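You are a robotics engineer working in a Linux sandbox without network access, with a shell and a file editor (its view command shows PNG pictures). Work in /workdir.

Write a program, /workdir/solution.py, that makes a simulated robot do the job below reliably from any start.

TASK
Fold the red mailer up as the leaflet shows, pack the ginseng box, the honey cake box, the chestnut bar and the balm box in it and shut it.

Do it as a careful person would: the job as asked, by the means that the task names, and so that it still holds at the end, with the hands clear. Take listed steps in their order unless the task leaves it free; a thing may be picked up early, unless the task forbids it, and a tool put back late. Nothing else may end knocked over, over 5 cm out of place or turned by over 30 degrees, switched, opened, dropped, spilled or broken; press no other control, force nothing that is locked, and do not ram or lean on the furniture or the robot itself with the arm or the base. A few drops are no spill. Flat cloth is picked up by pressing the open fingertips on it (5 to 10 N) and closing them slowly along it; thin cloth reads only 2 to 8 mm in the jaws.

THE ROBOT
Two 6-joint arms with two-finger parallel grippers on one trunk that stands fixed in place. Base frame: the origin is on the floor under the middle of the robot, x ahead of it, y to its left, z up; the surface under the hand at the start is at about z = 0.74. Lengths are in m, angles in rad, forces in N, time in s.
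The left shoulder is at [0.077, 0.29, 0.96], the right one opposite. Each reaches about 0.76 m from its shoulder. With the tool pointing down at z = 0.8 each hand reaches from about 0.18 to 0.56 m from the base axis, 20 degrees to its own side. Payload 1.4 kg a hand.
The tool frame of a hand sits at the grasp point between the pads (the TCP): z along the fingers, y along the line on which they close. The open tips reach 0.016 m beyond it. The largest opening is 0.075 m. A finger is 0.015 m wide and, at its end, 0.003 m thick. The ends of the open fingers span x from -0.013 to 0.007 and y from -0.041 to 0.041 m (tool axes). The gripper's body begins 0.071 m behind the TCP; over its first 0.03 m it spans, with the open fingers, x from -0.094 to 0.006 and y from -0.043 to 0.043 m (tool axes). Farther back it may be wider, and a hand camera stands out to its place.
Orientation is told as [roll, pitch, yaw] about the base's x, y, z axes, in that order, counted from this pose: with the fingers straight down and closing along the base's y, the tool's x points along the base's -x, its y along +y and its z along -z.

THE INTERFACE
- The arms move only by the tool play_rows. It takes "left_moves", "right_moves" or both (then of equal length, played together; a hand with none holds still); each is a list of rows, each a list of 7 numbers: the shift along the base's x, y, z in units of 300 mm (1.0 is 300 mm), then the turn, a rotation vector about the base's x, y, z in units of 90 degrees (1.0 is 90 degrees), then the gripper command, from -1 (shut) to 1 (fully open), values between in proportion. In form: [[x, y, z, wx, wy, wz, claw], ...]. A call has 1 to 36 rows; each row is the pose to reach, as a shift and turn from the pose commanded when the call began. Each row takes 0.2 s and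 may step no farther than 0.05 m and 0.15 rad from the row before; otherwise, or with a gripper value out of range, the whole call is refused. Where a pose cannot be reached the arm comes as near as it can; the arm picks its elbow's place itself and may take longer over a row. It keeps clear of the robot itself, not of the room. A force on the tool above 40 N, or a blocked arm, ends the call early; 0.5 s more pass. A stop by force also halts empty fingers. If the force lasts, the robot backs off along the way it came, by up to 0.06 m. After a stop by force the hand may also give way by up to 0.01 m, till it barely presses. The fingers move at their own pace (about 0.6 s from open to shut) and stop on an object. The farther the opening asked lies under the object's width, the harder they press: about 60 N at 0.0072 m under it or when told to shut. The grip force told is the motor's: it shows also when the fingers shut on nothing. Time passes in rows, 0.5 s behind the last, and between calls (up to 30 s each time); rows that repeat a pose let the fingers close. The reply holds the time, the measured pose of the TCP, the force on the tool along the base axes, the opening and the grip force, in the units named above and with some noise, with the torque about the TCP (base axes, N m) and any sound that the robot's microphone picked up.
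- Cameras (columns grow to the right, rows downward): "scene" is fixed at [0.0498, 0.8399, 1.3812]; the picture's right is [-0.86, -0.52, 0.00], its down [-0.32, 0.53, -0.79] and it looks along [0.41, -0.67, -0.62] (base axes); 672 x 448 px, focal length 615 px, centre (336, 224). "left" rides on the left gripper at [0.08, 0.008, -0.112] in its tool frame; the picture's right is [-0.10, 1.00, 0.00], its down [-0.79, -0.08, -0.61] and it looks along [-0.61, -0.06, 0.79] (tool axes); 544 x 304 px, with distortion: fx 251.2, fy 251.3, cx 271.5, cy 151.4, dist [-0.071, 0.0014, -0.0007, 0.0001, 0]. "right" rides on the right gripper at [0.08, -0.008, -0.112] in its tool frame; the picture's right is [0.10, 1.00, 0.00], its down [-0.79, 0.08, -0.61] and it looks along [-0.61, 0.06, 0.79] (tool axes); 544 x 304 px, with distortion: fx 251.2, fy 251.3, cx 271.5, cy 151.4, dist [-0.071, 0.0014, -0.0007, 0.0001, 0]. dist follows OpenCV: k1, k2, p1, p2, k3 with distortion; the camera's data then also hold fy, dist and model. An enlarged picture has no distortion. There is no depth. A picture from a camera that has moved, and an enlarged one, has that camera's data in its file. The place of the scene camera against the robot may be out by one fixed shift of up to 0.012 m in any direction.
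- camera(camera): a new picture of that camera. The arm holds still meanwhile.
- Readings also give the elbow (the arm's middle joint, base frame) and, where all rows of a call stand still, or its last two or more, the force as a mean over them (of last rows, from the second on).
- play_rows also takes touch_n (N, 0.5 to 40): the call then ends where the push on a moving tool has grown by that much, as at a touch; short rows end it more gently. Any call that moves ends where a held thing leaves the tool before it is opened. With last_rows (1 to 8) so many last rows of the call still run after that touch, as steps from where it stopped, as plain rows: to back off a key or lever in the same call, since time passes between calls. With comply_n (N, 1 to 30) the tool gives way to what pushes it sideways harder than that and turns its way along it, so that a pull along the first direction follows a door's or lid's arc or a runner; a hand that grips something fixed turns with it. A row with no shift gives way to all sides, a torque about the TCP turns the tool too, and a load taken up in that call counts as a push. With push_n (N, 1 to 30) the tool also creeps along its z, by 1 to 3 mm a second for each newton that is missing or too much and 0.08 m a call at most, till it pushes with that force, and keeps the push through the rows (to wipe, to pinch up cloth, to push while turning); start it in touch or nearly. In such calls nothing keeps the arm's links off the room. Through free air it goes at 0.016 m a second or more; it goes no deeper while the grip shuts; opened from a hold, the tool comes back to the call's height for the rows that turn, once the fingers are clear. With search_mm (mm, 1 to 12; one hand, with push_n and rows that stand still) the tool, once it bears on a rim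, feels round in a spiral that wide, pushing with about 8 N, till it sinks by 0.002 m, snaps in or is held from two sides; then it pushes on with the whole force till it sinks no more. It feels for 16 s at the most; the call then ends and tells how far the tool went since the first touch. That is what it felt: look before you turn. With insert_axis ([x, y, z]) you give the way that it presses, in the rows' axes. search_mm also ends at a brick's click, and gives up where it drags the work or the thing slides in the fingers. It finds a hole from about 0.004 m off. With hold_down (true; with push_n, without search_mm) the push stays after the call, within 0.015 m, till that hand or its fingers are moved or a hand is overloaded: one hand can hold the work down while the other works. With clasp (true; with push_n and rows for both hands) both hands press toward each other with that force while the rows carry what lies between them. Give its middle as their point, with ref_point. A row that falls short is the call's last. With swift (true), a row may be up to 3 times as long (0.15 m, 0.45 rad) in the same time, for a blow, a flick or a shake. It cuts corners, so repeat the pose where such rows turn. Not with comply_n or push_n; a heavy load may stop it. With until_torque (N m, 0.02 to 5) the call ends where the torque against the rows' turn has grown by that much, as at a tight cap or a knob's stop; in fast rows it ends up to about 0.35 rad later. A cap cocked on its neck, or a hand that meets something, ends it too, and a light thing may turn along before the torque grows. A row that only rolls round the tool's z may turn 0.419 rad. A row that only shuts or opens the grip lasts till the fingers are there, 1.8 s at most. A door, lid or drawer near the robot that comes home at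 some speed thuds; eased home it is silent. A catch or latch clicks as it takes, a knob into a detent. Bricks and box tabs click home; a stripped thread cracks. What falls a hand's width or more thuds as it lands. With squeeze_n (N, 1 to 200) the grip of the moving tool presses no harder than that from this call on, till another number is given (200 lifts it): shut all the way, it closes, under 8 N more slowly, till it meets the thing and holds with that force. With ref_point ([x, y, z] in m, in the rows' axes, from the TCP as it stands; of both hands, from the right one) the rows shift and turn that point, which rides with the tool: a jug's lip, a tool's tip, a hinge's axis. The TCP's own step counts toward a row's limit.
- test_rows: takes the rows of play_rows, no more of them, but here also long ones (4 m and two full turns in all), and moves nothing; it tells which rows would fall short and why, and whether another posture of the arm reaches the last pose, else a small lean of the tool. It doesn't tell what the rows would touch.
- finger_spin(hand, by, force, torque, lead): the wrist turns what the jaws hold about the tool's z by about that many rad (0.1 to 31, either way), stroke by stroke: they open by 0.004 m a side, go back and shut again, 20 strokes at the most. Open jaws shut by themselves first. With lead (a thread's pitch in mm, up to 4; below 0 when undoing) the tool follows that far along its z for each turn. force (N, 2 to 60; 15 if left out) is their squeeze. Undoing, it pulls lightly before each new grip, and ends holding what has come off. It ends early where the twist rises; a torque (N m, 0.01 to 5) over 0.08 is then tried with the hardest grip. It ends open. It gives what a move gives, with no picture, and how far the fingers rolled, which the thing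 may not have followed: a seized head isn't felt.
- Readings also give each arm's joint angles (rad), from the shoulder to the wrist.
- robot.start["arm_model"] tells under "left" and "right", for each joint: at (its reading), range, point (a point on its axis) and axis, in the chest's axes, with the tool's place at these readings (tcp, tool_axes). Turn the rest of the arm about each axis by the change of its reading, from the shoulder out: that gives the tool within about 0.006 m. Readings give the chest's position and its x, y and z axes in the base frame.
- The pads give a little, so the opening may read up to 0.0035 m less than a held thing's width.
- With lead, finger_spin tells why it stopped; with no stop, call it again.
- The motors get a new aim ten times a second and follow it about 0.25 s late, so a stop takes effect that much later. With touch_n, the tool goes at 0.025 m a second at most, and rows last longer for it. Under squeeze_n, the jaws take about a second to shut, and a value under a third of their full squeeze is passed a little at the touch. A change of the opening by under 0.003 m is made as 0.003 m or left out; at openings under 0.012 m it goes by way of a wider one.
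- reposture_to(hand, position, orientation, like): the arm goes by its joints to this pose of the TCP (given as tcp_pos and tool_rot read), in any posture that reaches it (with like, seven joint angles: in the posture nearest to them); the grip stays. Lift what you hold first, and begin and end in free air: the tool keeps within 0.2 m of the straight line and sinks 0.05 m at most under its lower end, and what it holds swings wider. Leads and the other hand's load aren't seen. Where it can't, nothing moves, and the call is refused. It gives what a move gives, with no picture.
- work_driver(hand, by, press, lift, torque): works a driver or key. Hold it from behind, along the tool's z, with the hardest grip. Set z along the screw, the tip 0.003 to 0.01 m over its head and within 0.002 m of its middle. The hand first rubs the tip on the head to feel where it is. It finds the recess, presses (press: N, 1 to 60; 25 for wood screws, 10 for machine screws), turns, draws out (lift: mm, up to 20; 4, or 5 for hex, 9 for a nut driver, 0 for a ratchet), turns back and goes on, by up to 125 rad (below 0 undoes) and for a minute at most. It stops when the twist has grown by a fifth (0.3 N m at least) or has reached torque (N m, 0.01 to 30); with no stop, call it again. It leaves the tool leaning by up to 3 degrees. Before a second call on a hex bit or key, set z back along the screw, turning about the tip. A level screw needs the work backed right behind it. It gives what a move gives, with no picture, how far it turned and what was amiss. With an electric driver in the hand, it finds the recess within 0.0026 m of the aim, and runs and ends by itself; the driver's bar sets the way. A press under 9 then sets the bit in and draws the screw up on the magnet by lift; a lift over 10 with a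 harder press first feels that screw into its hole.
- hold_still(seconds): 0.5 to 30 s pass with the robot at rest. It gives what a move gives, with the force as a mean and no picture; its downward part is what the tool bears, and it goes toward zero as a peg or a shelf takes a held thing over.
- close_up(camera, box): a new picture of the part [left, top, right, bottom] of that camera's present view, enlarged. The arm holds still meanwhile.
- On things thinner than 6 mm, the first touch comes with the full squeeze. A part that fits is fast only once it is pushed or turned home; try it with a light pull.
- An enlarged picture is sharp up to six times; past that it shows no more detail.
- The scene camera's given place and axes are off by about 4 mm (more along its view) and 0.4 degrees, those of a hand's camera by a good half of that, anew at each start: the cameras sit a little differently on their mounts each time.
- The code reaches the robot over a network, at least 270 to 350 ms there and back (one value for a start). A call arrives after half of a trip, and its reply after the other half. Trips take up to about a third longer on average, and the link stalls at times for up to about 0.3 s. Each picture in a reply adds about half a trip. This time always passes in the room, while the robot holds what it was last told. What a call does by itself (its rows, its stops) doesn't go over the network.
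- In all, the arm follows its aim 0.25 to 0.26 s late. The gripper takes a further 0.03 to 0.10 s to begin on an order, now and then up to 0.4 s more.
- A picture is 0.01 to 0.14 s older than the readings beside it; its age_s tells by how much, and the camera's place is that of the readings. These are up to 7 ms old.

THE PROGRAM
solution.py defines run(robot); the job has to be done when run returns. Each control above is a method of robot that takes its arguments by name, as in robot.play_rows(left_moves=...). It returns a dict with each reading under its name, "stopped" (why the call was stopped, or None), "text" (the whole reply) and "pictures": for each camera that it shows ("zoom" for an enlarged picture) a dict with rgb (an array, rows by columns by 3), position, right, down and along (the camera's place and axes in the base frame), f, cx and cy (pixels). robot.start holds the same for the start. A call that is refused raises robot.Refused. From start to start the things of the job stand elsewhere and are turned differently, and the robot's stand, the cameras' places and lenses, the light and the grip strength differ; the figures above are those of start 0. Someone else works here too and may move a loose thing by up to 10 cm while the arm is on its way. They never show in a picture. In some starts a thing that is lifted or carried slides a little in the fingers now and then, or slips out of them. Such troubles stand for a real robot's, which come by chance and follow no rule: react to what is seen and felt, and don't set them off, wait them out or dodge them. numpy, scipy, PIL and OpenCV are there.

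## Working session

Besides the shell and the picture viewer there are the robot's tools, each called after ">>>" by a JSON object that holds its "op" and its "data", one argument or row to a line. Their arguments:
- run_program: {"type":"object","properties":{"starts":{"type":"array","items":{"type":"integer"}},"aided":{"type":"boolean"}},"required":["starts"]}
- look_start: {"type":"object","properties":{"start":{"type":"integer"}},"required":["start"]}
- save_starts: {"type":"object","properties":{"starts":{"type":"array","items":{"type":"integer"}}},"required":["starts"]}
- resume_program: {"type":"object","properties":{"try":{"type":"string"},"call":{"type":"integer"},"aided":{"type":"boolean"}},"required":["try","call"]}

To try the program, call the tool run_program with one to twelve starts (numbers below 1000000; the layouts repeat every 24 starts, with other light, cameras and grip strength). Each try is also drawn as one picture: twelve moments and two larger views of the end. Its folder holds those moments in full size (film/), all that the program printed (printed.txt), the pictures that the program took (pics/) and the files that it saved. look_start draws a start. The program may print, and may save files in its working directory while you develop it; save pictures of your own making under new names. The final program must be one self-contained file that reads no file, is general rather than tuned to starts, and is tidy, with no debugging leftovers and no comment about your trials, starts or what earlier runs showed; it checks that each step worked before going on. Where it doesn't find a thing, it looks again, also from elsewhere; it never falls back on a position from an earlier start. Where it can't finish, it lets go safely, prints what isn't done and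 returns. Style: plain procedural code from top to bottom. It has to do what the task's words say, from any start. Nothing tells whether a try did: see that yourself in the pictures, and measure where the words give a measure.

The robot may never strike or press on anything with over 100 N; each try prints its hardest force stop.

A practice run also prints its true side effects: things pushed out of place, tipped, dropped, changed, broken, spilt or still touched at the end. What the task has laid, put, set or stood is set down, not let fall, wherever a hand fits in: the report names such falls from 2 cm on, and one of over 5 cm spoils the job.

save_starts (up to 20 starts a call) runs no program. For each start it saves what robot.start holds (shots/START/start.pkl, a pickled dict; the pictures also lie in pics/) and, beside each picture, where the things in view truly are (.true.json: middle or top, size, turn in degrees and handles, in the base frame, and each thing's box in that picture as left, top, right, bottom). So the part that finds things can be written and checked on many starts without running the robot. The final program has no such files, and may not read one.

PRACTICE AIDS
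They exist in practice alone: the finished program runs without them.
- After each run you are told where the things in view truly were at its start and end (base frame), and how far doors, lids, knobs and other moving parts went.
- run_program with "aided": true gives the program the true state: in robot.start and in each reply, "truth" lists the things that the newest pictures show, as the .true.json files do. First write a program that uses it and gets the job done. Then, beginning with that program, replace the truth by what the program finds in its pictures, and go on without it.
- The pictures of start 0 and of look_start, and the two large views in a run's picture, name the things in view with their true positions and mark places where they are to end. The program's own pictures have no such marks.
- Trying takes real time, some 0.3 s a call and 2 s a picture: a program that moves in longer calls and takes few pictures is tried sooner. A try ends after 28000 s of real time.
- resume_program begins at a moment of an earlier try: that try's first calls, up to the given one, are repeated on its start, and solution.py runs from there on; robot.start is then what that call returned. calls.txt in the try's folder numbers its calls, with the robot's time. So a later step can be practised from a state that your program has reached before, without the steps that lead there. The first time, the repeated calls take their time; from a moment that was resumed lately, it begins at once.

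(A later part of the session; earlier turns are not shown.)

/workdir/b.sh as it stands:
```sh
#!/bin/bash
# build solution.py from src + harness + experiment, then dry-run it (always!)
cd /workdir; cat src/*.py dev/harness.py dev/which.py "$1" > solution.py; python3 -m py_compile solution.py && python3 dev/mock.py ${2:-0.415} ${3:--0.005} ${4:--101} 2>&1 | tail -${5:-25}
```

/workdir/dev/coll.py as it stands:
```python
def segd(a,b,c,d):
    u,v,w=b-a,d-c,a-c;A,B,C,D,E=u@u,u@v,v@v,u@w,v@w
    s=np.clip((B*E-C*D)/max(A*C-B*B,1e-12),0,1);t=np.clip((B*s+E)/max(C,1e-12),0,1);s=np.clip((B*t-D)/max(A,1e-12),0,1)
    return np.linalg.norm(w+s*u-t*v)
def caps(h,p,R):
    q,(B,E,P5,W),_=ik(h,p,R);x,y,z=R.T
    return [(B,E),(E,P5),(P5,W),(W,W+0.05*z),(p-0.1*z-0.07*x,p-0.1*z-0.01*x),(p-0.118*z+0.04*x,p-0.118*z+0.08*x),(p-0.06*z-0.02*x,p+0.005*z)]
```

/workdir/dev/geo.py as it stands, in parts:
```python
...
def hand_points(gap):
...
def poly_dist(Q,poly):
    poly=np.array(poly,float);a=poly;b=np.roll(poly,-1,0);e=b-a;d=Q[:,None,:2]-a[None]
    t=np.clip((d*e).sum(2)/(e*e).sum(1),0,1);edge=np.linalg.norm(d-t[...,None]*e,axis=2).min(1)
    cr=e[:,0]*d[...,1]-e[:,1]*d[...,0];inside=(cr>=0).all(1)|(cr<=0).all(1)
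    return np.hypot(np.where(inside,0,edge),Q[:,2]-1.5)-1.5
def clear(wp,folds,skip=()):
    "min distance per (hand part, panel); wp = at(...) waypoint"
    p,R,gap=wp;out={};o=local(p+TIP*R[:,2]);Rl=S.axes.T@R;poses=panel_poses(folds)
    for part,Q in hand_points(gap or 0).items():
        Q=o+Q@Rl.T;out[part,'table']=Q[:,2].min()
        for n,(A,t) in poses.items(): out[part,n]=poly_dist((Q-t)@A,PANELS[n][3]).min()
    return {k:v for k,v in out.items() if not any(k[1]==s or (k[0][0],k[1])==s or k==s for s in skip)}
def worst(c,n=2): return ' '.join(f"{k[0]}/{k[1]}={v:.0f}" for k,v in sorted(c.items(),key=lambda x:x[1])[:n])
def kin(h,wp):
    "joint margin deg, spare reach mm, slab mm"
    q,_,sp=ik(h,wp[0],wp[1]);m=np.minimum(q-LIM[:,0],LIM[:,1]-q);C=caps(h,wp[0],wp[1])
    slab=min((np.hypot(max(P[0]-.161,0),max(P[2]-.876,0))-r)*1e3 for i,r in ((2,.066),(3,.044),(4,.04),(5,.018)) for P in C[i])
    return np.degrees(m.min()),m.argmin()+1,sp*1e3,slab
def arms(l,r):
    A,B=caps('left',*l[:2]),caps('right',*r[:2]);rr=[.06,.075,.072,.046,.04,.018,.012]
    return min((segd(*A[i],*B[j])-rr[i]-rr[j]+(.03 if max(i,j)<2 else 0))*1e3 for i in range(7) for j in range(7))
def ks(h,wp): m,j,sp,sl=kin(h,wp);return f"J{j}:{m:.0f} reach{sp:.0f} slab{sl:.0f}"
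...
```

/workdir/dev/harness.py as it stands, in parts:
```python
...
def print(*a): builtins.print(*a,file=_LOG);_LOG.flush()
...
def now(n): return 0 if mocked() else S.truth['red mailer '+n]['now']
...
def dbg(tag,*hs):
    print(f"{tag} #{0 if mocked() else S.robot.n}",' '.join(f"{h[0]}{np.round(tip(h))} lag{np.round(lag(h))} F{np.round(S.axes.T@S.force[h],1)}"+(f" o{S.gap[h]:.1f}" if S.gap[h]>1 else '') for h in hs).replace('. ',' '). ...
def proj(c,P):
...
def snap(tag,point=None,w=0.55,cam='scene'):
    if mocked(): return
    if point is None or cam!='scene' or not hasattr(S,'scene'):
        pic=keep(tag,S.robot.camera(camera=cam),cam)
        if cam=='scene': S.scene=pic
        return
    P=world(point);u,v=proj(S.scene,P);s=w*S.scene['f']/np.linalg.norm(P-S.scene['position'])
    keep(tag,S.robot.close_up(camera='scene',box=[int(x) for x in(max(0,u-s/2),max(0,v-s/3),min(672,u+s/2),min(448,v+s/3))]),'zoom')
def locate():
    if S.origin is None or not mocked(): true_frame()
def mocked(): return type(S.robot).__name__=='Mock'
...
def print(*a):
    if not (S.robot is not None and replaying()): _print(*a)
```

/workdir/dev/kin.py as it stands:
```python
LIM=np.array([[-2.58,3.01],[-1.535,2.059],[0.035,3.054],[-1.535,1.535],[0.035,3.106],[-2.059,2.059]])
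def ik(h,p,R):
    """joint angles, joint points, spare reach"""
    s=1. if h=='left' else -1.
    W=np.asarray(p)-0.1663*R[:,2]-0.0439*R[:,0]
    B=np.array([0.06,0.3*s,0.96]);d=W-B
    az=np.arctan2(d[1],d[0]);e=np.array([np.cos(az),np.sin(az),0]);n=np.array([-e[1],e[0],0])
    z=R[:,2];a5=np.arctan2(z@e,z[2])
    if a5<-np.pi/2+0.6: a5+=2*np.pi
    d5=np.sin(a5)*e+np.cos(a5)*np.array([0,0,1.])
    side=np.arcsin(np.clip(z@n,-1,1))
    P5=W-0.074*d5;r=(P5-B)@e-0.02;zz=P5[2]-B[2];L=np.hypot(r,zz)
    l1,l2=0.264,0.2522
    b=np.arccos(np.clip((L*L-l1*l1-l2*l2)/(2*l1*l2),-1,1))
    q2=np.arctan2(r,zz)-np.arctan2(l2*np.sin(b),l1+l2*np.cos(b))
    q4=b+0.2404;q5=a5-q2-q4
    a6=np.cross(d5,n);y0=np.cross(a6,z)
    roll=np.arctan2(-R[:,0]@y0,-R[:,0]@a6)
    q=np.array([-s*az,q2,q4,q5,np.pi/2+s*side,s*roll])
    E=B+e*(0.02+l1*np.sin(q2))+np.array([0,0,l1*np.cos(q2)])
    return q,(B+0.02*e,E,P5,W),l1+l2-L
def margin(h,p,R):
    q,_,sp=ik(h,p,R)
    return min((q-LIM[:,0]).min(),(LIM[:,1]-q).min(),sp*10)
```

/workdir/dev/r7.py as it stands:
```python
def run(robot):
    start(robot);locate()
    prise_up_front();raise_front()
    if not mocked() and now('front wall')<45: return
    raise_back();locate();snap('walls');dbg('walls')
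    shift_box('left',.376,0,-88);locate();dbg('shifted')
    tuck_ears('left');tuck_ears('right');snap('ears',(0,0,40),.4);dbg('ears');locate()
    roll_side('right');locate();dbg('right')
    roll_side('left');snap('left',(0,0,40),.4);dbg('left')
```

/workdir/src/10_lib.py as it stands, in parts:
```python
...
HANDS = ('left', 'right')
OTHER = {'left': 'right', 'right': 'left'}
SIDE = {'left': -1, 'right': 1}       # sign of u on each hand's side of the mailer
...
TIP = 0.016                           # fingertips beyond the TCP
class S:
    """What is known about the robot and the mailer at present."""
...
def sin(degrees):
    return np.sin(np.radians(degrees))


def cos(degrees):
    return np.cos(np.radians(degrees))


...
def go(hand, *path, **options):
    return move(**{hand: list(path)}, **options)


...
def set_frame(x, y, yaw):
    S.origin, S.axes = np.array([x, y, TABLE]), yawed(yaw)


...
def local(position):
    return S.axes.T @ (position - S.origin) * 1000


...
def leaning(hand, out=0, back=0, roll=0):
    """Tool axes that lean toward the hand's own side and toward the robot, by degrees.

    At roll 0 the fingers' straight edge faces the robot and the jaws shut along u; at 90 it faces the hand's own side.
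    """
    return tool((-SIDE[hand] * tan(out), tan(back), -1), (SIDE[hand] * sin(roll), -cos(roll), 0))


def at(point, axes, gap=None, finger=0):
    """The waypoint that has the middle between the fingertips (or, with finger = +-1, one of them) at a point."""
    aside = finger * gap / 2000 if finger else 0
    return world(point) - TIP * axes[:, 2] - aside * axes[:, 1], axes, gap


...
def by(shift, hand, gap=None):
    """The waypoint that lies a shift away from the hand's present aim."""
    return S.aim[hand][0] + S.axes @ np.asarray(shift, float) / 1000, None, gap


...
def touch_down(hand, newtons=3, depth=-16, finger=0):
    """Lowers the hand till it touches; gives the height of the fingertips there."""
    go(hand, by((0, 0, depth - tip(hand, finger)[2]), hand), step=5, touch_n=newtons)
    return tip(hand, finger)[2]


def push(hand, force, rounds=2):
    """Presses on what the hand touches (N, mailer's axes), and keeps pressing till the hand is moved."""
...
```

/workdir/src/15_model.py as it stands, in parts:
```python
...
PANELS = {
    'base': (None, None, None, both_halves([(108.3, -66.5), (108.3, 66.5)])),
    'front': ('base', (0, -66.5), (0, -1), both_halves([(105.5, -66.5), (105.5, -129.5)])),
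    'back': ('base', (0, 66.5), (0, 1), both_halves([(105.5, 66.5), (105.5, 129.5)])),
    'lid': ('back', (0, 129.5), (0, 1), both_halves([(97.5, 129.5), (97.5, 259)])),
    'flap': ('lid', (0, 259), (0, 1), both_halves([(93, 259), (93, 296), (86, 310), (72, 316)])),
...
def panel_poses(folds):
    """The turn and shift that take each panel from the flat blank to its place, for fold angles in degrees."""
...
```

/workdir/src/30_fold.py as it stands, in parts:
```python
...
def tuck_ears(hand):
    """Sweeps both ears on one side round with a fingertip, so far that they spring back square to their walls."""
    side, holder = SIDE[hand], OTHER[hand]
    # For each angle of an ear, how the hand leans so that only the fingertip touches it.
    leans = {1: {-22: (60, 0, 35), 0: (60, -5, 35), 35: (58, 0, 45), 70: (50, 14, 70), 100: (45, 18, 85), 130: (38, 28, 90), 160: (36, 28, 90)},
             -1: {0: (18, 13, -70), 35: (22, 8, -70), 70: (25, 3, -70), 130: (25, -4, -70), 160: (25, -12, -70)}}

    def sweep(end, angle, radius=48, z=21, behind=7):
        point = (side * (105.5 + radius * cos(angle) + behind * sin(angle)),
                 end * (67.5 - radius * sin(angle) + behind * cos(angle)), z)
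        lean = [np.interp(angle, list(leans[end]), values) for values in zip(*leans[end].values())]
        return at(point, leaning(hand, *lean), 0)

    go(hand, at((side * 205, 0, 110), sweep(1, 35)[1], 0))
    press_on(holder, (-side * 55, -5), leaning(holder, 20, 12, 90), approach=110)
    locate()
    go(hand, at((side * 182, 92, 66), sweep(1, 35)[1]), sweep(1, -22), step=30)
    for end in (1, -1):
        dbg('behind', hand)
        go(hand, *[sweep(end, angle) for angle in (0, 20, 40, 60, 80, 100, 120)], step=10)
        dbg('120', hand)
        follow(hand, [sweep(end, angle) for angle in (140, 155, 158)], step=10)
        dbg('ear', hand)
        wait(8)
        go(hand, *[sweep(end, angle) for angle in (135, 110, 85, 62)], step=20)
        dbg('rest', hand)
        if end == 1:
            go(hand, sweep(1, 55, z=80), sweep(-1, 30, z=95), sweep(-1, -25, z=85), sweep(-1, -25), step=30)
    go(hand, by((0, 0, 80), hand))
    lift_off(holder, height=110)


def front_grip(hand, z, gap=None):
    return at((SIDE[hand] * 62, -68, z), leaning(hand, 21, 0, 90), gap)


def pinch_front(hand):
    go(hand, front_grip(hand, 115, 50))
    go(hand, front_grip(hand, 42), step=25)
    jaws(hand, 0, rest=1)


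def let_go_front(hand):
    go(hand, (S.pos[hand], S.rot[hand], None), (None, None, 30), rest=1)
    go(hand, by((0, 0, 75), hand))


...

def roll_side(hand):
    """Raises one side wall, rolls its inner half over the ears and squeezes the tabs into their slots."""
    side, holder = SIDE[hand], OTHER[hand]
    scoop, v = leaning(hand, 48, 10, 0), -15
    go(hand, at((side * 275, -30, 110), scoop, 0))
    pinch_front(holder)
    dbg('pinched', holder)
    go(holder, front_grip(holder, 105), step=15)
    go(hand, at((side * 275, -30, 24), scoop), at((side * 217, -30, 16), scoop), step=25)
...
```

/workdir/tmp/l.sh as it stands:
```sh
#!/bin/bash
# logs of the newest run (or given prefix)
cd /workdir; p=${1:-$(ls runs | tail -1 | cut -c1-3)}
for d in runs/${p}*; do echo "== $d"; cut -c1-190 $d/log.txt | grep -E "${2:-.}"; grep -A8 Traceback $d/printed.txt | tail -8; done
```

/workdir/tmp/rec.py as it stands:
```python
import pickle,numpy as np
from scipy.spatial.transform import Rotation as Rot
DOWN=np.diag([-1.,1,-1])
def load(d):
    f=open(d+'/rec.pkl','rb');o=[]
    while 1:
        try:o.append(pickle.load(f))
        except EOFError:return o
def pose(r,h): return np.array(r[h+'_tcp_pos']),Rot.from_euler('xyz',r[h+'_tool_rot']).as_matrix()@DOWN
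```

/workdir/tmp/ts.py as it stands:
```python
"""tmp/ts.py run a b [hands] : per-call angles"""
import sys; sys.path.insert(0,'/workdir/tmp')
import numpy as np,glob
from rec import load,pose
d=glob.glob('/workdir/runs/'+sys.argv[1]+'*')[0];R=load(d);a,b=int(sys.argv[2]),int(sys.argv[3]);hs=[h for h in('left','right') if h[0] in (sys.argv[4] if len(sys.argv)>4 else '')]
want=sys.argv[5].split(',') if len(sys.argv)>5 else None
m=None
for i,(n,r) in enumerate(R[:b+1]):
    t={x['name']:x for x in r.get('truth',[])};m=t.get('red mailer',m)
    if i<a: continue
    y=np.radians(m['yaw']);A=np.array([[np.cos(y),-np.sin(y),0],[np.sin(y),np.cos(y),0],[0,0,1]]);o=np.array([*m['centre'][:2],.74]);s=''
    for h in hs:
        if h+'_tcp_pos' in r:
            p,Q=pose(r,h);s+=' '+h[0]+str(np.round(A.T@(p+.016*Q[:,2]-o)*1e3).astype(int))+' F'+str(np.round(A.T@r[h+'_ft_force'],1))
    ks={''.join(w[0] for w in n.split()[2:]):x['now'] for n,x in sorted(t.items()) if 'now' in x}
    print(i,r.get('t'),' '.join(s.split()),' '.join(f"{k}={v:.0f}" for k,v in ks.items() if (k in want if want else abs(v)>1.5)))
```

```bash
cd /workdir && cat >> dev/geo.py <<'E'
import functools
_HP={}
def fast(wp,poses,names,ear=None,lowtip=True):
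    "min clearance of the hand to the named panels (+ shaft to table); and of the shaft to the pushed panel"
    p,R,gap=wp;g=round(gap or 0)
    if g not in _HP:
        P=hand_points(g);_HP[g]=np.vstack([P[k] for k in('f+','f-')]),np.vstack([v for k,v in P.items() if k[0]!='f'])
    o=local(p+TIP*R[:,2]);Rl=S.axes.T@R;F,B=[o+Q@Rl.T for Q in _HP[g]];A=np.vstack([F,B]);c=B[:,2].min()-3;e=99
    for ps in poses:
        for n in names:
            Q=((B if lowtip and n in('back','front') else A)-ps[n][1])@ps[n][0];Q=Q[np.abs(Q[:,2])<35]
            if len(Q): c=min(c,poly_dist(Q,PANELS[n][3]).min())
        if ear:
            Q=(B-ps[ear][1])@ps[ear][0];Q=Q[np.abs(Q[:,2])<35]
            if len(Q): e=min(e,poly_dist(Q,PANELS[ear][3]).min())
    return c,e
def anneal(f,x,sig,n=1500,seed=0):
    rng=np.random.default_rng(seed);x=np.array(x,float);best=f(x)
    for i in range(n):
        y=x+rng.normal(size=x.shape)*sig*(rng.random(x.shape)<.3)*rng.choice([.25,.6,1.5]);v=f(y)
        if v>best: best,x=v,y
    return best,x
E
cat > tmp/t2.py <<'E'
exec(open('/workdir/dev/geo.py').read())
import sys,time
hand='left';side=-1
K=[-22,0,30,55,80,110,160];A=[-22,-10,0,15,30,43,55,68,80,95,110,135,160]
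def pt(angle, radius=44, z=21, behind=7): return (side * (105 + radius * cos(angle) + behind * sin(angle)),(67.5 - radius * sin(angle) + behind * cos(angle)), z)
PS={a:[panel_poses({'front':82,'back':w,'left back ear':max(a,0)}) for w in (80,89)] for a in A}
def f(x,show=False):
    s=[]
    for a in A:
        l=[np.interp(a,K,x[:,i]) for i in range(3)];set_frame(.382,0,-90);wp=at(pt(a),leaning(hand,*l),0)
        c,e=fast(wp,PS[a],('left wing','lid','back','front','left front ear'),'left back ear');m,j,sp,sl=kin(hand,wp)
        ar=arms(wp,at((55,-5,3),leaning('right',20,12,90),0)) if a>100 else 99
        s.append(min(c,e*3+6,m*1.2,sp,sl,ar+10,30))
        if show: print(a,np.round(l),round(c),round(e),ks(hand,wp),round(ar))
    s=np.array(s);return -np.log(np.exp(-s/3).mean())*3-.004*np.abs(np.diff(x,axis=0)).sum()
init={0:[(60,0,35),(60,-5,35),(62,0,35),(62,10,40),(55,20,60),(45,22,85),(36,28,90)],1:[(60,0,0),(60,0,0),(62,5,0),(62,15,0),(55,25,20),(45,25,60),(36,28,90)]}[int(sys.argv[1])]
t=time.time();b,x=anneal(f,init,np.array([4,5,12]),900);print(b,np.round(x).tolist(),time.time()-t);f(x,True)
E
(python3 tmp/t2.py 0 > tmp/o1 &  python3 tmp/t2.py 1 > tmp/o2; wait); cat tmp/o1 tmp/o2
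```

```text
15.566288547258067 [[41.0, -15.0, 23.0], [68.0, -18.0, 54.0], [62.0, -21.0, 39.0], [60.0, 11.0, 37.0], [58.0, 35.0, 28.0], [38.0, 25.0, 105.0], [41.0, 35.0, 95.0]] 87.06715607643127
-22 [ 41. -15.  23.] 19 13 J4:21 reach30 slab246 99
-10 [ 56. -17.  40.] 25 4 J4:25 reach44 slab235 99
0 [ 68. -18.  54.] 11 2 J5:21 reach51 slab221 99
15 [ 65. -19.  46.] 16 3 J5:24 reach57 slab212 99
30 [ 62. -21.  39.] 20 9 J4:26 reach63 slab205 99
43 [61. -5. 38.] 23 11 J5:27 reach119 slab176 99
55 [60. 11. 37.] 23 12 J5:28 reach172 slab152 99
68 [59. 24. 33.] 23 15 J5:32 reach218 slab130 99
80 [58. 35. 28.] 18 17 J5:39 reach259 slab111 99
95 [48. 30. 67.] 17 4 J3:35 reach284 slab99 99
110 [ 38.  25. 105.] 22 5 J3:34 reach287 slab89 57
135 [ 39.  30. 100.] 20 12 J3:34 reach285 slab80 39
160 [41. 35. 95.] 24 15 J3:36 reach277 slab77 25
13.82640248540396 [[54.0, -13.0, 16.0], [68.0, -11.0, 15.0], [65.0, -9.0, 18.0], [58.0, 19.0, 18.0], [60.0, 28.0, 18.0], [66.0, 35.0, 25.0], [31.0, 29.0, 112.0]] 93.05015397071838
-22 [ 54. -13.  16.] 27 12 J4:28 reach42 slab234 99
-10 [ 61. -12.  15.] 21 3 J5:27 reach54 slab220 99
0 [ 68. -11.  15.] 11 1 J5:21 reach61 slab208 99
15 [ 67. -10.  17.] 13 2 J5:22 reach76 slab196 99
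30 [65. -9. 18.] 15 7 J5:23 reach92 slab184 99
43 [62.  6. 18.] 21 9 J5:26 reach143 slab160 99
55 [58. 19. 18.] 24 10 J5:31 reach194 slab137 99
68 [59. 24. 18.] 24 14 J5:32 reach214 slab126 99
80 [60. 28. 18.] 23 18 J5:33 reach231 slab118 99
95 [63. 31. 22.] 18 23 J5:32 reach238 slab115 99
110 [66. 35. 25.] 13 20 J5:30 reach240 slab115 128
135 [48. 32. 68.] 15 7 J3:37 reach275 slab96 67
160 [ 31.  29. 112.] 19 13 J6:39 reach256 slab94 10
```

```bash
cd /workdir && tmp/l.sh 040 | tail -22 | cut -c1-170; ls runs/040_start9; cat > tmp/t3.py <<'E'
exec(open('/workdir/tmp/t2.py').read().split('init=')[0])
f(np.array([(56,-8,20),(62,-8,20),(63,-6,20),(59,18,20),(58,30,24),(52,33,42),(40,33,92)],float),True)
E
python3 tmp/t3.py
```

```text
   !! right hand out of reach, approached as far as the arm can: row 6 (row 6: joint 4 at its end (1 is at the shoulder); short by 0.01 m and 0.017 rad)
behind #89 r[166 63 76] lag[0 0 0] F[0.1 0.8 0.2] lbe=-9 rbe=-9 rlw=1 |M[0. 0. 1.] -81
   !! right hand out of reach, approached as far as the arm can: row 2 (row 2: joint 4 at its end (1 is at the shoulder); short by 0.009 m and 0.035 rad)
120 #90 r[163 62 65] lag[0 0 0] F[-0.4 -0.4 1 ] lbe=-9 rbe=-9 rlw=1 |M[0. 0. 1.] -81
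ear #93 r[64 43 22] lag[ 1 -0 -1] F[ 0.2 -0.3 0.7] bw=83 lbe=-9 rbe=-9 rlw=57 |M[-4.  7.  1.] -79
rest #95 r[136 27 20] lag[-1 2 1] F[-1 -1.7 0.3] lbe=-9 rbe=-9 |M[-4.  7.  1.] -79
behind #96 r[147 -95 21] lag[-1 1 0] F[ 0.3 -0.2 0.1] lbe=-9 llw=18 |M[-3.  7.  1.] -79
120 #97 r[ 92 -21 19] lag[-4 -1 2] F[ 1 -0.4 0.2] fw=80 lbe=-9 rbe=-9 rfe=112 |M[-4.  7.  1.] -79
ear #100 r[ 63 -42 20] lag[-1 -2 1] F[ 1 -0.5 -0.4] fw=76 lbe=-9 rbe=-9 rfe=158 |M[-3.  7.  1.] -79
rest #102 r[133 -28 20] lag[ 1 -1 1] F[ 0.4 0.5 -1.1] lbe=-9 rbe=-9 rfe=94 |M[-3.  7.  1.] -79
ears #105  lbe=-9 llw=18 rfe=94 rlw=57 |M[-3.  7.  2.] -79
   !! right hand out of reach, approached as far as the arm can: row 9 (row 9: joint 4 at its end (1 is at the shoulder); short by 0.01 m and 0.07 rad)
pinched #108 l[-55 -65 43] lag[-0 -3 -1] F[ 1.4 -0.1 -0.4] o2.5 bw=81 fw=91 lbe=-9 llw=18 |M[-4.  7.  2.] -77
under #110 l[-57 -67 103] lag[ 2 -1 2] F[ 0.5 0.2 -0.6] o2.5 r[216 -11 15] lag[ 1 -1 1] F[-1.1 -1  0.3] fw=65 rbe=-5 rfe=94 row=1 |M[-6. -2. 32.] -76 tilt26
down #114 l[-55 -69 41] lag[-2 -1 -6] F[-4.9 -0.5 11.4] o2.5 r[218 -10 14] lag[-0 -0 0] F[ 0.2 0.5 -0.1] bw=75 fw=91 rbe=-8 rfe=94 riw=5 row=8 rwt=6 |M[-4.  5.  2.] -77
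raised #115 r[118 -10 108] lag[-3 -2 2] F[ 2.8 0.9 -0.7] fw=92 rbe=-15 rfe=94 riw=11 rlw=57 row=75 rwt=12 |M[-4.  5.  2.] -77
rolled #120 r[ 63 -12 80] lag[-2 -2 -1] F[ 2.1 -0.8 2.2] bw=64 fw=92 rfe=94 riw=13 rlw=57 row=90 rwt=61 |M[-5.  5.  2.] -77 tilt1
astride #122 r[ 88 -11 77] lag[ 5 -1 -3] F[-0.9 1.3 1.8] o61.6 fw=92 rbe=-13 rfe=94 riw=11 rlw=57 row=88 rwt=69 |M[-5.  5.  2.] -77 tilt1
deep #123 r[95 -6 29] lag[ 4 -6 -4] F[-1.3 0.1 3 ] o29.2 bw=60 fw=91 rbe=-8 rfe=93 riw=51 row=90 rwt=98 |M[-6.  6.  2.] -76
squeezed #125 r[99 -6 28] lag[ 6 -6 -6] F[ 2.4 -4.1 10.7] o15.8 bw=60 fw=91 rbe=-8 rfe=90 riw=85 row=89 rwt=83 |M[-6.  6.  1.] -76
off #127 r[104 -12 109] lag[1 0 1] F[ 0.7 -0.1 -0.4] o36.0 fw=91 rbe=-8 rfe=89 riw=43 rlw=57 row=50 rwt=54 |M[-6.  6.  2.] -76
right #131  fw=83 rbe=-8 rfe=89 riw=43 rlw=57 row=50 rwt=54 |M[-5.  7.  1.] -76
calls.txt
film
film.png
k001_walls.pkl
k002_ears.pkl
k003_rolled.pkl
k004_deep.pkl
k005_right.pkl
log.txt
pics
printed.txt
rec.idx
rec.pkl
solution.py
-22 [56. -8. 20.] 26 10 J5:32 reach59 slab226 99
-10 [59. -8. 20.] 25 2 J5:29 reach66 slab216 99
0 [62. -8. 20.] 20 1 J5:26 reach72 slab208 99
15 [62. -7. 20.] 20 1 J5:26 reach86 slab195 99
30 [63. -6. 20.] 19 6 J5:25 reach100 slab182 99
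43 [61.  6. 20.] 22 9 J5:27 reach146 slab160 99
55 [59. 18. 20.] 24 11 J5:31 reach190 slab139 99
68 [58. 24. 22.] 24 14 J5:33 reach218 slab126 99
80 [58. 30. 24.] 20 17 J5:36 reach242 slab115 99
95 [55. 32. 33.] 0 19 J3:42 reach257 slab114 99
110 [52. 33. 42.] 2 11 J3:39 reach268 slab109 125
135 [46. 33. 67.] 19 6 J3:36 reach277 slab93 60
160 [40. 33. 92.] 22 15 J3:38 reach271 slab85 24
```

```bash
cd /workdir && cat > tmp/t3.py <<'E'
exec(open('/workdir/tmp/t2.py').read().split('init=')[0])
f(np.array([(56,-8,20),(62,-8,20),(63,-6,20),(59,18,20),(59,27,20),(54,27,48),(40,32,92)],float),True)
set_frame(.382,0,-88)
for back in (20,25,30):
  for v in (0,5):
    wp=at((-104,v,20),leaning('left',0,back,0),40)
    print(back,v,worst(clear(wp,{'front':82,'back':88,'left back ear':90,'left front ear':90},[('f','left back ear'),('f','left front ear'),('f','base'),('f','table'),('f','left outer')]),3),ks('left',wp),[round(arms(wp,at((u,-15,z),leaning('right',o,25,0),0))) for u,z,o in((62,80,2),(93,74,0),(100,20,-15))])
E
python3 tmp/t3.py; python3 - <<'E'
import sys; sys.path.insert(0,'/workdir/tmp')
from rec import load,pose
R=load('/workdir/runs/040_start9')
for i in range(122,127): print(i,R[i][0],R[i][1].get('right_finger_force'),R[i][1].get('right_opening'),R[i][1].get('right_torque'))
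E
```

```text
-22 [56. -8. 20.] 26 10 J5:32 reach59 slab226 99
-10 [59. -8. 20.] 25 2 J5:29 reach66 slab216 99
0 [62. -8. 20.] 20 1 J5:26 reach72 slab208 99
15 [62. -7. 20.] 20 1 J5:26 reach86 slab195 99
30 [63. -6. 20.] 19 6 J5:25 reach100 slab182 99
43 [61.  6. 20.] 22 9 J5:27 reach146 slab160 99
55 [59. 18. 20.] 24 11 J5:31 reach190 slab139 99
68 [59. 23. 20.] 24 14 J5:32 reach212 slab128 99
80 [59. 27. 20.] 23 18 J5:34 reach230 slab119 99
95 [56. 27. 34.] 3 19 J5:39 reach241 slab120 99
110 [54. 27. 48.] -1 10 J3:43 reach250 slab127 126
135 [47. 30. 70.] 18 6 J3:38 reach269 slab103 64
160 [40. 32. 92.] 20 15 J3:39 reach268 slab89 24
20 0 s+/left wing=5 s-/lid=5 body/lid=11 J3:58 reach196 slab78 [37, 61, 15]
20 5 s+/left wing=0 s-/lid=0 body/lid=6 J3:59 reach192 slab83 [38, 61, 16]
25 0 s+/left wing=15 s-/lid=15 s+/left front ear=17 J3:53 reach214 slab70 [38, 60, 13]
25 5 s+/left wing=10 s-/lid=10 s-/left wing=16 J3:54 reach210 slab75 [38, 61, 13]
30 0 s+/left front ear=17 s+/left back ear=17 s-/left front ear=20 J3:48 reach232 slab63 [39, 61, 12]
30 5 s+/left front ear=17 s+/left back ear=17 s+/left wing=19 J3:49 reach228 slab68 [39, 61, 12]
122 play_rows 0.1 0.0616 [0.11, 0.04, 0.01]
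123 play_rows 0.9 0.0292 [0.07, 0.03, -0.02]
124 close_up None None None
125 play_rows 50.8 0.0158 [0.77, -0.05, 0.18]
126 play_rows 0.8 0.036 [0.0, 0.0, 0.01]
```

```bash
cd /workdir && python3 - <<'E'
import re
s=open('src/30_fold.py').read()
s=s.replace("{1: {-22: (60, 0, 35), 0: (60, -5, 35), 35: (58, 0, 45), 70: (50, 14, 70), 100: (45, 18, 85), 130: (38, 28, 90), 160: (36, 28, 90)},",
"{1: {-22: (56, -8, 20), 0: (62, -8, 20), 30: (63, -6, 20), 55: (59, 18, 20), 80: (58, 30, 24), 95: (47, 28, 68), 110: (39, 26, 98), 160: (40, 32, 92)},")
s=s.replace("def sweep(end, angle, radius=48, z=21, behind=7):\n        point = (side * (105.5 +","def sweep(end, angle, radius=44, z=21, behind=7):\n        point = (side * (105 +")
s=s.replace("for angle in (0, 20, 40, 60, 80, 100, 120)], step=10)","for angle in (0, 15, 30, 43, 55, 68, 80, 95, 110, 122)], step=10)")
s=s.replace("for angle in (135, 110, 85, 62)], step=20)","for angle in (135, 110, 95, 80, 62)], step=20)")
i=s.index("def roll_side")
s=s[:i]+'''def roll_side(hand, first):
    """Raises one side wall, rolls its inner half over the ears and squeezes the tabs into their slots."""
    side, holder = SIDE[hand], OTHER[hand]
    scoop, v = leaning(hand, 48, 10, 0), -15
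    go(hand, at((side * 275, -40, 110), scoop, 0))
    pinch_front(holder)
    dbg('pinched', holder)
    go(holder, front_grip(holder, 78), step=15)
    go(hand, at((side * 275, -40, 22), scoop), at((side * 217, -40, 13), scoop), step=25)
    dbg('under', *HANDS)
    go(holder, front_grip(holder, 50), step=15)
    touch_down(holder, 4, depth=20)
    push(holder, (0, 0, -14))
    dbg('down', *HANDS)
    if first:
        let_go_front(holder)
        locate()
        over_ears = leaning(holder, 0, 28, 0)
        go(holder, at((-side * 104, -20, 110), over_ears, 44), at((-side * 104, 3, 36), over_ears), step=30)
        go(holder, (None, None, 0), rest=3, squeeze_n=10)
        dbg('ears', holder)
        go(holder, at((-side * 104, 3, 14), over_ears), step=5, rest=1)
        dbg('ears down', holder)
        locate()

    def raised(angle, out, radius=110, behind=6):
        point = (side * (108.3 + radius * cos(angle) + behind * sin(angle)), v, radius * sin(angle) - behind * cos(angle))
        return at(point, leaning(hand, out, 10 + angle / 6, 0))

    def rolled(angle, out, radius=46, behind=6):
        point = (side * (108.3 - radius * sin(angle) + behind * cos(angle)), v, 64.5 + radius * cos(angle) + behind * sin(angle))
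        return at(point, leaning(hand, out, 25, 0))

    def astride(inner, gap, z, out=0):
        return at((side * (inner + gap / 2), v, z), leaning(hand, out, 25, 0), gap)

    go(hand, *[raised(angle, 48 - angle / 4) for angle in (15, 30, 45, 60, 75, 90)], step=15)
    dbg('raised', hand)
    if not go(hand, *[rolled(angle, 22 - angle / 4) for angle in (10, 30, 50, 68, 82)], step=12): raise Failed
    dbg('rolled', hand)
    if not go(hand, astride(62, 62, 74), astride(62, 58, 58), astride(63, 52, 44), astride(70, 44, 32), step=6, rest=1): raise Failed
    dbg('half', hand)
    for _ in range(5):
        S.variant = variant = (getattr(S, 'variant', -1) + 1) % 5
        go(hand, astride(76, 37, 24), astride(78, 35, 15), step=6, rest=1, squeeze_n=200)
        dbg(f'V{variant} deep', hand)
        if variant == 0:
            go(hand, astride(105, 0, 17), rest=4)
        elif variant == 1:
            go(hand, astride(84, 28, 18, -5), astride(92, 18, 19, 2), astride(103, 0, 20, 12), swing=0.06, rest=3)
            dbg('rocked', hand)
            go(hand, astride(105, 0, 19, -3), swing=0.06, rest=2)
        elif variant == 2:
            for _ in range(3):
                go(hand, astride(105, 0, 18), rest=3)
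                dbg('pulse', hand)
                gap = S.gap[hand] + 6
                go(hand, astride(111 - gap, gap, 18), rest=1)
            go(hand, astride(105, 0, 18), rest=3)
        elif variant == 3:
            go(hand, astride(105, 0, 22), astride(105, 0, 48), step=3, rest=2, squeeze_n=18)
            dbg('risen', hand)
            go(hand, astride(105, 0, 20), step=4, rest=1)
        else:
            go(hand, astride(76, 37, 54), astride(105, 0, 56), rest=4)
            dbg('top', hand)
            go(hand, astride(105, 0, 56, 18), swing=0.06, rest=2)
            dbg('top rocked', hand)
            go(hand, astride(105, 0, 56, -8), swing=0.06, rest=2)
        dbg('squeezed', hand)
        snap('squeezed', (side * 90, 0, 30), 0.22)
        if S.gap[hand] < 12 and variant != 3:
            go(hand, (None, None, 0), rest=1, squeeze_n=14)
            go(hand, by((0, 0, -14), hand), step=3, rest=1)
            dbg('pressed', hand)
        go(hand, astride(76, 37, 24), rest=2, squeeze_n=200)
        dbg('opened', hand)
        if mocked() or now(hand + ' inner wall') + now(hand + ' wall top') > 172:
            break
    go(hand, astride(80, 44, 40), astride(80, 44, 110), step=25)
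    dbg('off', hand)
    let_go_front(holder)
'''
open('src/30_fold.py','w').write(s)
s=open('dev/r7.py').read().replace("roll_side('right')","roll_side('right',True)").replace("roll_side('left')","roll_side('left',False)")
s=s.replace("    roll_side('right',True);locate();dbg('right')\n","    if not mocked() and min(now(h+e) for h in HANDS for e in (' back ear',' front ear'))<70: return\n    roll_side('right',True);locate();dbg('right')\n    if not mocked() and now('right inner wall')+now('right wall top')<165: return\n")
open('dev/r7.py','w').write(s)
s=open('dev/harness.py').read()
s=s.replace("""+(f" o{S.gap[h]:.1f}" if S.gap[h]>1 else '')""","""+(f" o{S.gap[h]:.1f}" if S.gap[h]>1 else '')+(f" g{S.reply[h+'_finger_force']:.0f} T{S.reply[h+'_torque'][0]:.2f}" if S.gap[h]>1 and S.reply.get(h+'_finger_force',0)>3 else '')""")
open('dev/harness.py','w').write(s)
E
cat > tmp/t3.py <<'E'
exec(open('/workdir/tmp/t2.py').read().split('init=')[0])
K=[-22,0,30,55,80,95,110,160]
f(np.array([(56,-8,20),(62,-8,20),(63,-6,20),(59,18,20),(58,30,24),(47,28,68),(39,26,98),(40,32,92)],float),True)
E
python3 tmp/t3.py | tail -6; ./b.sh dev/r7.py
```

```text
68 [58. 24. 22.] 24 14 J5:33 reach218 slab126 99
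80 [58. 30. 24.] 20 17 J5:36 reach242 slab115 99
95 [47. 28. 68.] 18 4 J3:36 reach278 slab105 99
110 [39. 26. 98.] 24 4 J3:34 reach287 slab89 57
135 [40. 29. 95.] 25 10 J3:36 reach280 slab86 38
160 [40. 32. 92.] 20 15 J3:39 reach268 slab89 24
(0.415, -0.005, -101.0)
  time 399
```

>>> {"op": "resume_program", "data": {
  "try": "runs/039_start9",
  "call": 65,
  "aided": true
}}

```text
start 9: the program crashed; ended at 348 s after 66 calls; force stops 1, the hardest at 47 N; side effects: new year box left front ear is still touched; new year box left back ear is still touched; new year box right side is still touched; new year box right roll is still touched; new year box right inner is still touched; picture: runs/043_start9/film.png
truly, at the start (base frame, m): red mailer middle [0.415, -0.005, 0.741], turned -101.0 degrees; ginseng box middle [0.297, 0.29, 0.749], turned 129.0 degrees; red mailer inside top [0.419, -0.006, 0.743], turned -101.0 degrees; honey cake box middle [0.5, 0.316, 0.749], turned 163.0 degrees; chestnut bar middle [0.397, -0.38, 0.748], turned -159.0 degrees; balm box middle [0.519, -0.28, 0.749], turned -86.0 degrees; red mailer left front ear middle [0.345, 0.145, 0.741], turned to -0.0 degrees (shut 90.0, open 0.0); red mailer left wall top middle [0.448, 0.166, 0.741], turned to 0.0 degrees (shut 90.0, open 0.0); red mailer left outer wall middle [0.441, 0.132, 0.741], turned to 0.0 degrees (shut 90.0, open 0.0); red mailer left inner wall middle [0.454, 0.2, 0.741], turned to 0.0 degrees (shut 90.0, open 0.0); red mailer right front ear middle [0.295, -0.12, 0.741], turned to -0.0 degrees (shut 90.0, open 0.0); red mailer right wall top middle [0.382, -0.177, 0.741], turned to 0.0 degrees (shut 90.0, open 0.0); red mailer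 right outer wall middle [0.389, -0.143, 0.741], turned to 0.0 degrees (shut 90.0, open 0.0); red mailer right inner wall middle [0.376, -0.211, 0.741], turned to 0.0 degrees (shut 90.0, open 0.0); red mailer front wall middle [0.319, 0.013, 0.741], turned to 0.0 degrees (shut 90.0, open 0.0); red mailer left back ear middle [0.535, 0.109, 0.741], turned to 0.0 degrees (shut 90.0, open 0.0)
truly, at the end (base frame, m): red mailer middle [0.403, 0.028, 0.742], turned -80.0 degrees; ginseng box middle [0.291, 0.299, 0.749], turned 123.0 degrees; red mailer inside top [0.407, 0.029, 0.743], turned -80.0 degrees; honey cake box middle [0.5, 0.316, 0.749], turned 163.0 degrees; balm box middle [0.519, -0.28, 0.749], turned -86.0 degrees; red mailer left front ear middle [0.345, 0.13, 0.773], turned to 79.2 degrees (shut 90.0, open 0.0); red mailer left outer wall middle [0.379, 0.166, 0.745], turned to 5.9 degrees (shut 90.0, open 0.0); red mailer left back ear middle [0.426, 0.145, 0.776], turned to 78.2 degrees (shut 90.0, open 0.0); red mailer right inner wall middle [0.417, -0.046, 0.805], turned to 27.9 degrees (shut 90.0, open 0.0); red mailer right front ear middle [0.384, -0.081, 0.773], turned to 90.8 degrees (shut 90.0, open 0.0); red mailer right wall top middle [0.422, -0.08, 0.806], turned to 70.1 degrees (shut 90.0, open 0.0); red mailer left wall top middle [0.373, 0.2, 0.749], turned to 2.8 degrees (shut 90.0, open 0.0); red mailer right outer wall middle [0.423, -0.081, 0.773], turned to 85.6 degrees (shut 90.0, open 0.0); red mailer left inner wall middle [0.367, 0.233, 0.755], turned to 2.5 degrees (shut 90.0, open 0.0); red mailer right back ear middle [0.463, -0.068, 0.776], turned to 89.7 degrees (shut 90.0, open 0.0); red mailer front wall middle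 [0.336, 0.016, 0.773], turned to 86.6 degrees (shut 90.0, open 0.0)
truly, parts that move: red mailer left front ear turns from 90 (shut) to 0 (open) degrees: -0 at the start, -0.8 to 146.6 on the way, 79.2 at the end; red mailer left wall top turns from 90 (shut) to 0 (open) degrees: 0 at the start, 0 to 2.8 on the way, 2.8 at the end; red mailer left outer wall turns from 90 (shut) to 0 (open) degrees: 0 at the start, 0 to 6.1 on the way, 5.9 at the end; red mailer left inner wall turns from 90 (shut) to 0 (open) degrees: 0 at the start, 0 to 2.5 on the way, 2.5 at the end; red mailer right front ear turns from 90 (shut) to 0 (open) degrees: -0 at the start, -0.8 to 152.7 on the way, 90.8 at the end; red mailer right wall top turns from 90 (shut) to 0 (open) degrees: 0 at the start, 0 to 71.1 on the way, 70.1 at the end; red mailer right outer wall turns from 90 (shut) to 0 (open) degrees: 0 at the start, 0 to 90.4 on the way, 85.6 at the end; red mailer right inner wall turns from 90 (shut) to 0 (open) degrees: 0 at the start, 0 to 27.9 on the way, 27.9 at the end
Traceback (most recent call last):
  File "solution.py", line 642, in run
    roll_side('right',True);locate();dbg('right')
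    ~~~~~~~~~^^^^^^^^^^^^^^
  File "solution.py", line 510, in roll_side
    if not go(hand, astride(62, 62, 74), astride(62, 58, 58), astride(63, 52, 44), astride(70, 44, 32), step=6, rest=1): raise Failed
                                                                                                                         ^^^^^^^^^^^^
<run_path>.Failed
```

```bash
cd /workdir && tmp/l.sh 043 | head -44 | cut -c1-175; python3 tmp/ts.py 043_start9 115 131 lr | cut -c1-170
```

```text
== runs/043_start9
resumed (np.float64(0.00020000000000003348), '/workdir/runs/042_start9/rec.idx', 65)
walls #66  lbe=-9 lwt=1 rlw=1 |M[0. 0. 1.] -101
shifted #72  fw=82 lwt=1 rlw=1 |M[0. 0. 1.] -86
behind #77 l[-145  90  22] lag[ 2 1 -1] F[ 1.4 -1.4 1 ] bw=80 fw=82 lbe=-9 lwt=1 rbe=-9 |M[0. 0. 1.] -86
120 #78 l[-89 26 20] lag[1 1 1] F[-0.1 -1.3 0.8] bw=84 fw=82 lbe=108 lwt=1 rbe=-9 |M[0. 0. 1.] -86
ear #81 l[-66 44 20] lag[1 3 1] F[-0.8 -1.4 0.4] bw=80 fw=82 lbe=148 lwt=1 rbe=-9 |M[0. 0. 1.] -86
rest #83 l[-132  32  21] lag[-0 -0 -0] F[ 0.4 -0.8 -0.6] bw=80 fw=82 lbe=88 rbe=-9 |M[0. 0. 1.] -86
behind #84 l[-143 -94  22] lag[ 1 2 -1] F[ 0 -1.3 -0.1] bw=80 fw=82 rbe=-9 |M[0. 0. 1.] -86
120 #85 l[-90 -26 19] lag[ 2 -1 2] F[-1.8 -0.7 0.1] bw=80 fw=81 lbe=88 lfe=110 rbe=-9 |M[0. 0. 1.] -86
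ear #88 l[-66 -45 20] lag[ 1 -1 1] F[-1.2 -0.4 0.7] bw=78 fw=77 lbe=88 lfe=147 rbe=-9 |M[0. 0. 1.] -86
rest #90 l[-131 -33  21] lag[-1 1 0] F[ 0.9 0.9 -0.5] bw=78 fw=77 lbe=88 lfe=87 rbe=-9 |M[0. 0. 1.] -86
behind #97 r[148 106 33] lag[ -5 -16 -12] F[13.8 5.8 11.8] bw=54 fw=77 lbe=88 lfe=87 rbe=-6 rlw=1 |M[-5.  1.  1.] -85
120 #98 r[89 25 21] lag[-1 1 0] F[ 0.6 -1.1 1.1] bw=79 fw=77 lbe=88 lfe=87 rbe=108 |M[-6.  0.  1.] -85
ear #101 r[66 44 21] lag[-1 2 0] F[ 0.7 -1  0.3] bw=78 fw=77 lbe=88 lfe=87 rbe=139 |M[-6.  1.  1.] -85
rest #103 r[131 32 20] lag[0 0 1] F[-0 -0.7 0 ] fw=77 lbe=88 lfe=87 rbe=82 |M[-6.  1.  1.] -85
behind #104 r[141 -93 22] lag[ 1 0 -1] F[-0.2 0  0.4] bw=78 fw=77 lbe=88 lfe=87 |M[-6.  1.  1.] -85
120 #105 r[ 90 -25 20] lag[-2 -2 1] F[ 1.1 -0.4 1.6] bw=78 fw=80 lbe=88 lfe=87 rbe=82 rfe=111 |M[-6.  1.  1.] -85
ear #108 r[ 66 -45 20] lag[-2 -2 1] F[-0.5 1.9 -1.4] bw=78 fw=75 lbe=88 lfe=87 rbe=82 rfe=152 |M[-6.  1.  1.] -85
rest #110 r[132 -32 21] lag[ 0 0 -0] F[ 0.6 1.6 -1.1] fw=75 lbe=88 lfe=87 rbe=82 rfe=91 |M[-6.  1.  1.] -85
ears #113  fw=75 lbe=88 lfe=87 llw=-1 rbe=82 rfe=91 rlw=1 |M[-6.  1.  1.] -85
pinched #117 l[-60 -66 43] lag[-2 -2 -1] F[ 0.1 -0.3 0.6] o2.5 g54 T-0.09 bw=77 fw=91 lbe=88 lfe=87 llw=-1 |M[-2.  4.  2.] -83
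under #119 l[-69 -69 76] lag[7 1 2] F[-1.7 0.4 -0.3] o2.5 g54 T0.02 r[219 -39 11] lag[-2 -1 2] F[ 3.8 -0.3 0.1] fw=81 lbe=88 lfe=87 rfe=91 riw=1 row=3 rwt=1 |M[-15.   0.  19.]
down #123 l[-74 -70 42] lag[-15 -8 -6] F[1.4 1.2 9.6] o2.5 g54 T-0.04 r[220 -38 10] lag[-0 0 0] F[ 1.1 0 -0.8] fw=91 lbe=88 lfe=87 liw=2 low=6 lwt=3 rfe=91 riw=4 row=6 rwt=4 |
ears #127 l[-103  6  37] lag[-1 -3 -1] F[-0.1 -0.1 -0.4] o2.2 g21 T-0.04 bw=76 fw=83 lbe=85 lfe=86 liw=1 low=1 lwt=1 riw=1 row=1 rwt=1 |M[ 0.  0. 10.] -83 tilt8
ears down #128 l[-109  11  22] lag[ 5 -8 -8] F[-5.3 -4.7 17.6] o2.5 g23 T-0.32 fw=87 lbe=75 lfe=77 liw=2 llw=-1 low=6 lwt=3 riw=3 row=5 rwt=3 |M[2. 8. 1.] -84
raised #129 r[114 -18 108] lag[0 3 2] F[ 1.2 -1  0.3] lbe=78 lfe=79 liw=2 low=6 lwt=3 rbe=87 rfe=91 riw=9 row=79 rwt=14 |M[-6. 14.  1.] -80
rolled #130 r[ 65 -17 78] lag[-2 2 -2] F[ 3.6 -2.1 1.6] fw=86 lbe=78 lfe=79 liw=2 low=6 lwt=3 rfe=91 riw=17 row=90 rwt=61 |M[-6. 14.  1.] -80
   !! stopped in row 12 (right hand): the force on the tool passed its limit at 47 N (the readings are from after the stop); the commanded pose is
  File "<frozen runpy>", line 203, in _run_module_as_main
  File "<frozen runpy>", line 88, in _run_code
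  File "solution.py", line 642, in run
    roll_side('right',True);locate();dbg('right')
    ~~~~~~~~~^^^^^^^^^^^^^^
  File "solution.py", line 510, in roll_side
115 313.9 l[-62 -64 115] F[ 0.8 1.5 -0.7] r[275 -41 111] F[-0.2 0.1 -0.3] bw=78 fw=75 lbe=88 lfe=87
116 315.3 l[-61 -66 43] F[-0.6 -0.2 0.4] r[275 -41 111] F[-0.5 -1.5 -0.2] bw=78 fw=75 lbe=88 lfe=87
117 317.0 l[-60 -68 43] F[ 0.1 -0.3 0.6] r[275 -55 111] F[-0.8 -0.2 0.4] bw=77 fw=91 lbe=88 lfe=87
118 318.4 l[-61 -66 78] F[ 0.5 0.3 -0.6] r[276 -52 111] F[ 0.6 -0.6 -0.8] bw=76 fw=77 lbe=88 lfe=87 rfe=91
119 320.6 l[-58 -67 76] F[-1.6 0.5 -0.3] r[231 -51 11] F[ 3.8 -0.5 0.1] fw=81 lbe=88 lfe=87 rfe=91 row=3
120 321.9 l[-59 -68 50] F[-3.6 -1. 3.3] r[229 -53 11] F[ 3. -0.8 0.2] fw=91 lbe=88 lfe=87 low=2 rfe=91 riw=4 row=8 rwt=5
121 323.2 l[-61 -69 47] F[-1.2 0.4 -0.4] r[230 -52 10] F[ 1. 0.2 -1.1] fw=91 lbe=88 lfe=87 low=4 lwt=2 rfe=91 riw=4 row=6 rwt=4
122 324.6 l[-62 -68 44] F[-2.7 0.4 3.9] r[230 -51 10] F[ 0.8 0.1 -0.1] fw=91 lbe=88 lfe=87 liw=2 low=5 lwt=2 rfe=91 riw=4 row=6 rwt=4
123 326.1 l[-64 -68 42] F[1.5 1.1 9.6] r[231 -51 10] F[ 1.1 -0.1 -0.8] fw=91 lbe=88 lfe=87 liw=2 low=6 lwt=3 rfe=91 riw=4 row=6 rwt=4
124 327.7 l[-60 -68 42] F[-0.3 -0.8 0. ] r[233 -51 10] F[ 0. -0.7 -0.4] fw=83 lbe=88 lfe=87 rfe=91
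125 328.9 l[-63 -67 113] F[ 0.1 0.3 -0.3] r[233 -51 10] F[ 0.4 -0.9 0. ] fw=83 lbe=88 lfe=87 rbe=82 rfe=91
126 332.8 l[-103 6 38] F[ 0.4 -0.5 -0.3] r[233 -52 10] F[ 0.2 0.3 -0.1] bw=76 fw=83 lbe=88 lfe=87
127 336.8 l[-103 4 37] F[-0.1 -0.1 -0.4] r[234 -48 10] F[0.6 0. 0. ] bw=76 fw=83 lbe=85 lfe=86
128 338.9 l[-111 -1 22] F[-5.1 -4.9 17.6] r[234 -51 9] F[1.2 0.1 0.7] fw=87 lbe=75 lfe=77 liw=2 low=6 lwt=3 riw=3 row=5 rwt=3
129 342.3 l[-108 -3 22] F[-4.2 -3. 16.2] r[117 -40 108] F[ 1.1 -1.1 0.3] lbe=78 lfe=79 liw=2 low=6 lwt=3 rbe=87 rfe=91 riw=9 row=79 rwt=14
130 344.8 l[-108 -3 22] F[-4. -2.6 16.5] r[ 69 -36 78] F[ 3.4 -2.3 1.6] fw=86 lbe=78 lfe=79 liw=2 low=6 lwt=3 rfe=91 riw=17 row=90 rwt=61
131 347.9 l[-110 0 24] F[-1.4 0.6 2.2] r[ 93 -36 67] F[ 0.3 -4.8 16.1] lbe=78 lfe=79 liw=2 low=6 lwt=3 rbe=88 rfe=91 riw=25 row=85 rwt=71
```

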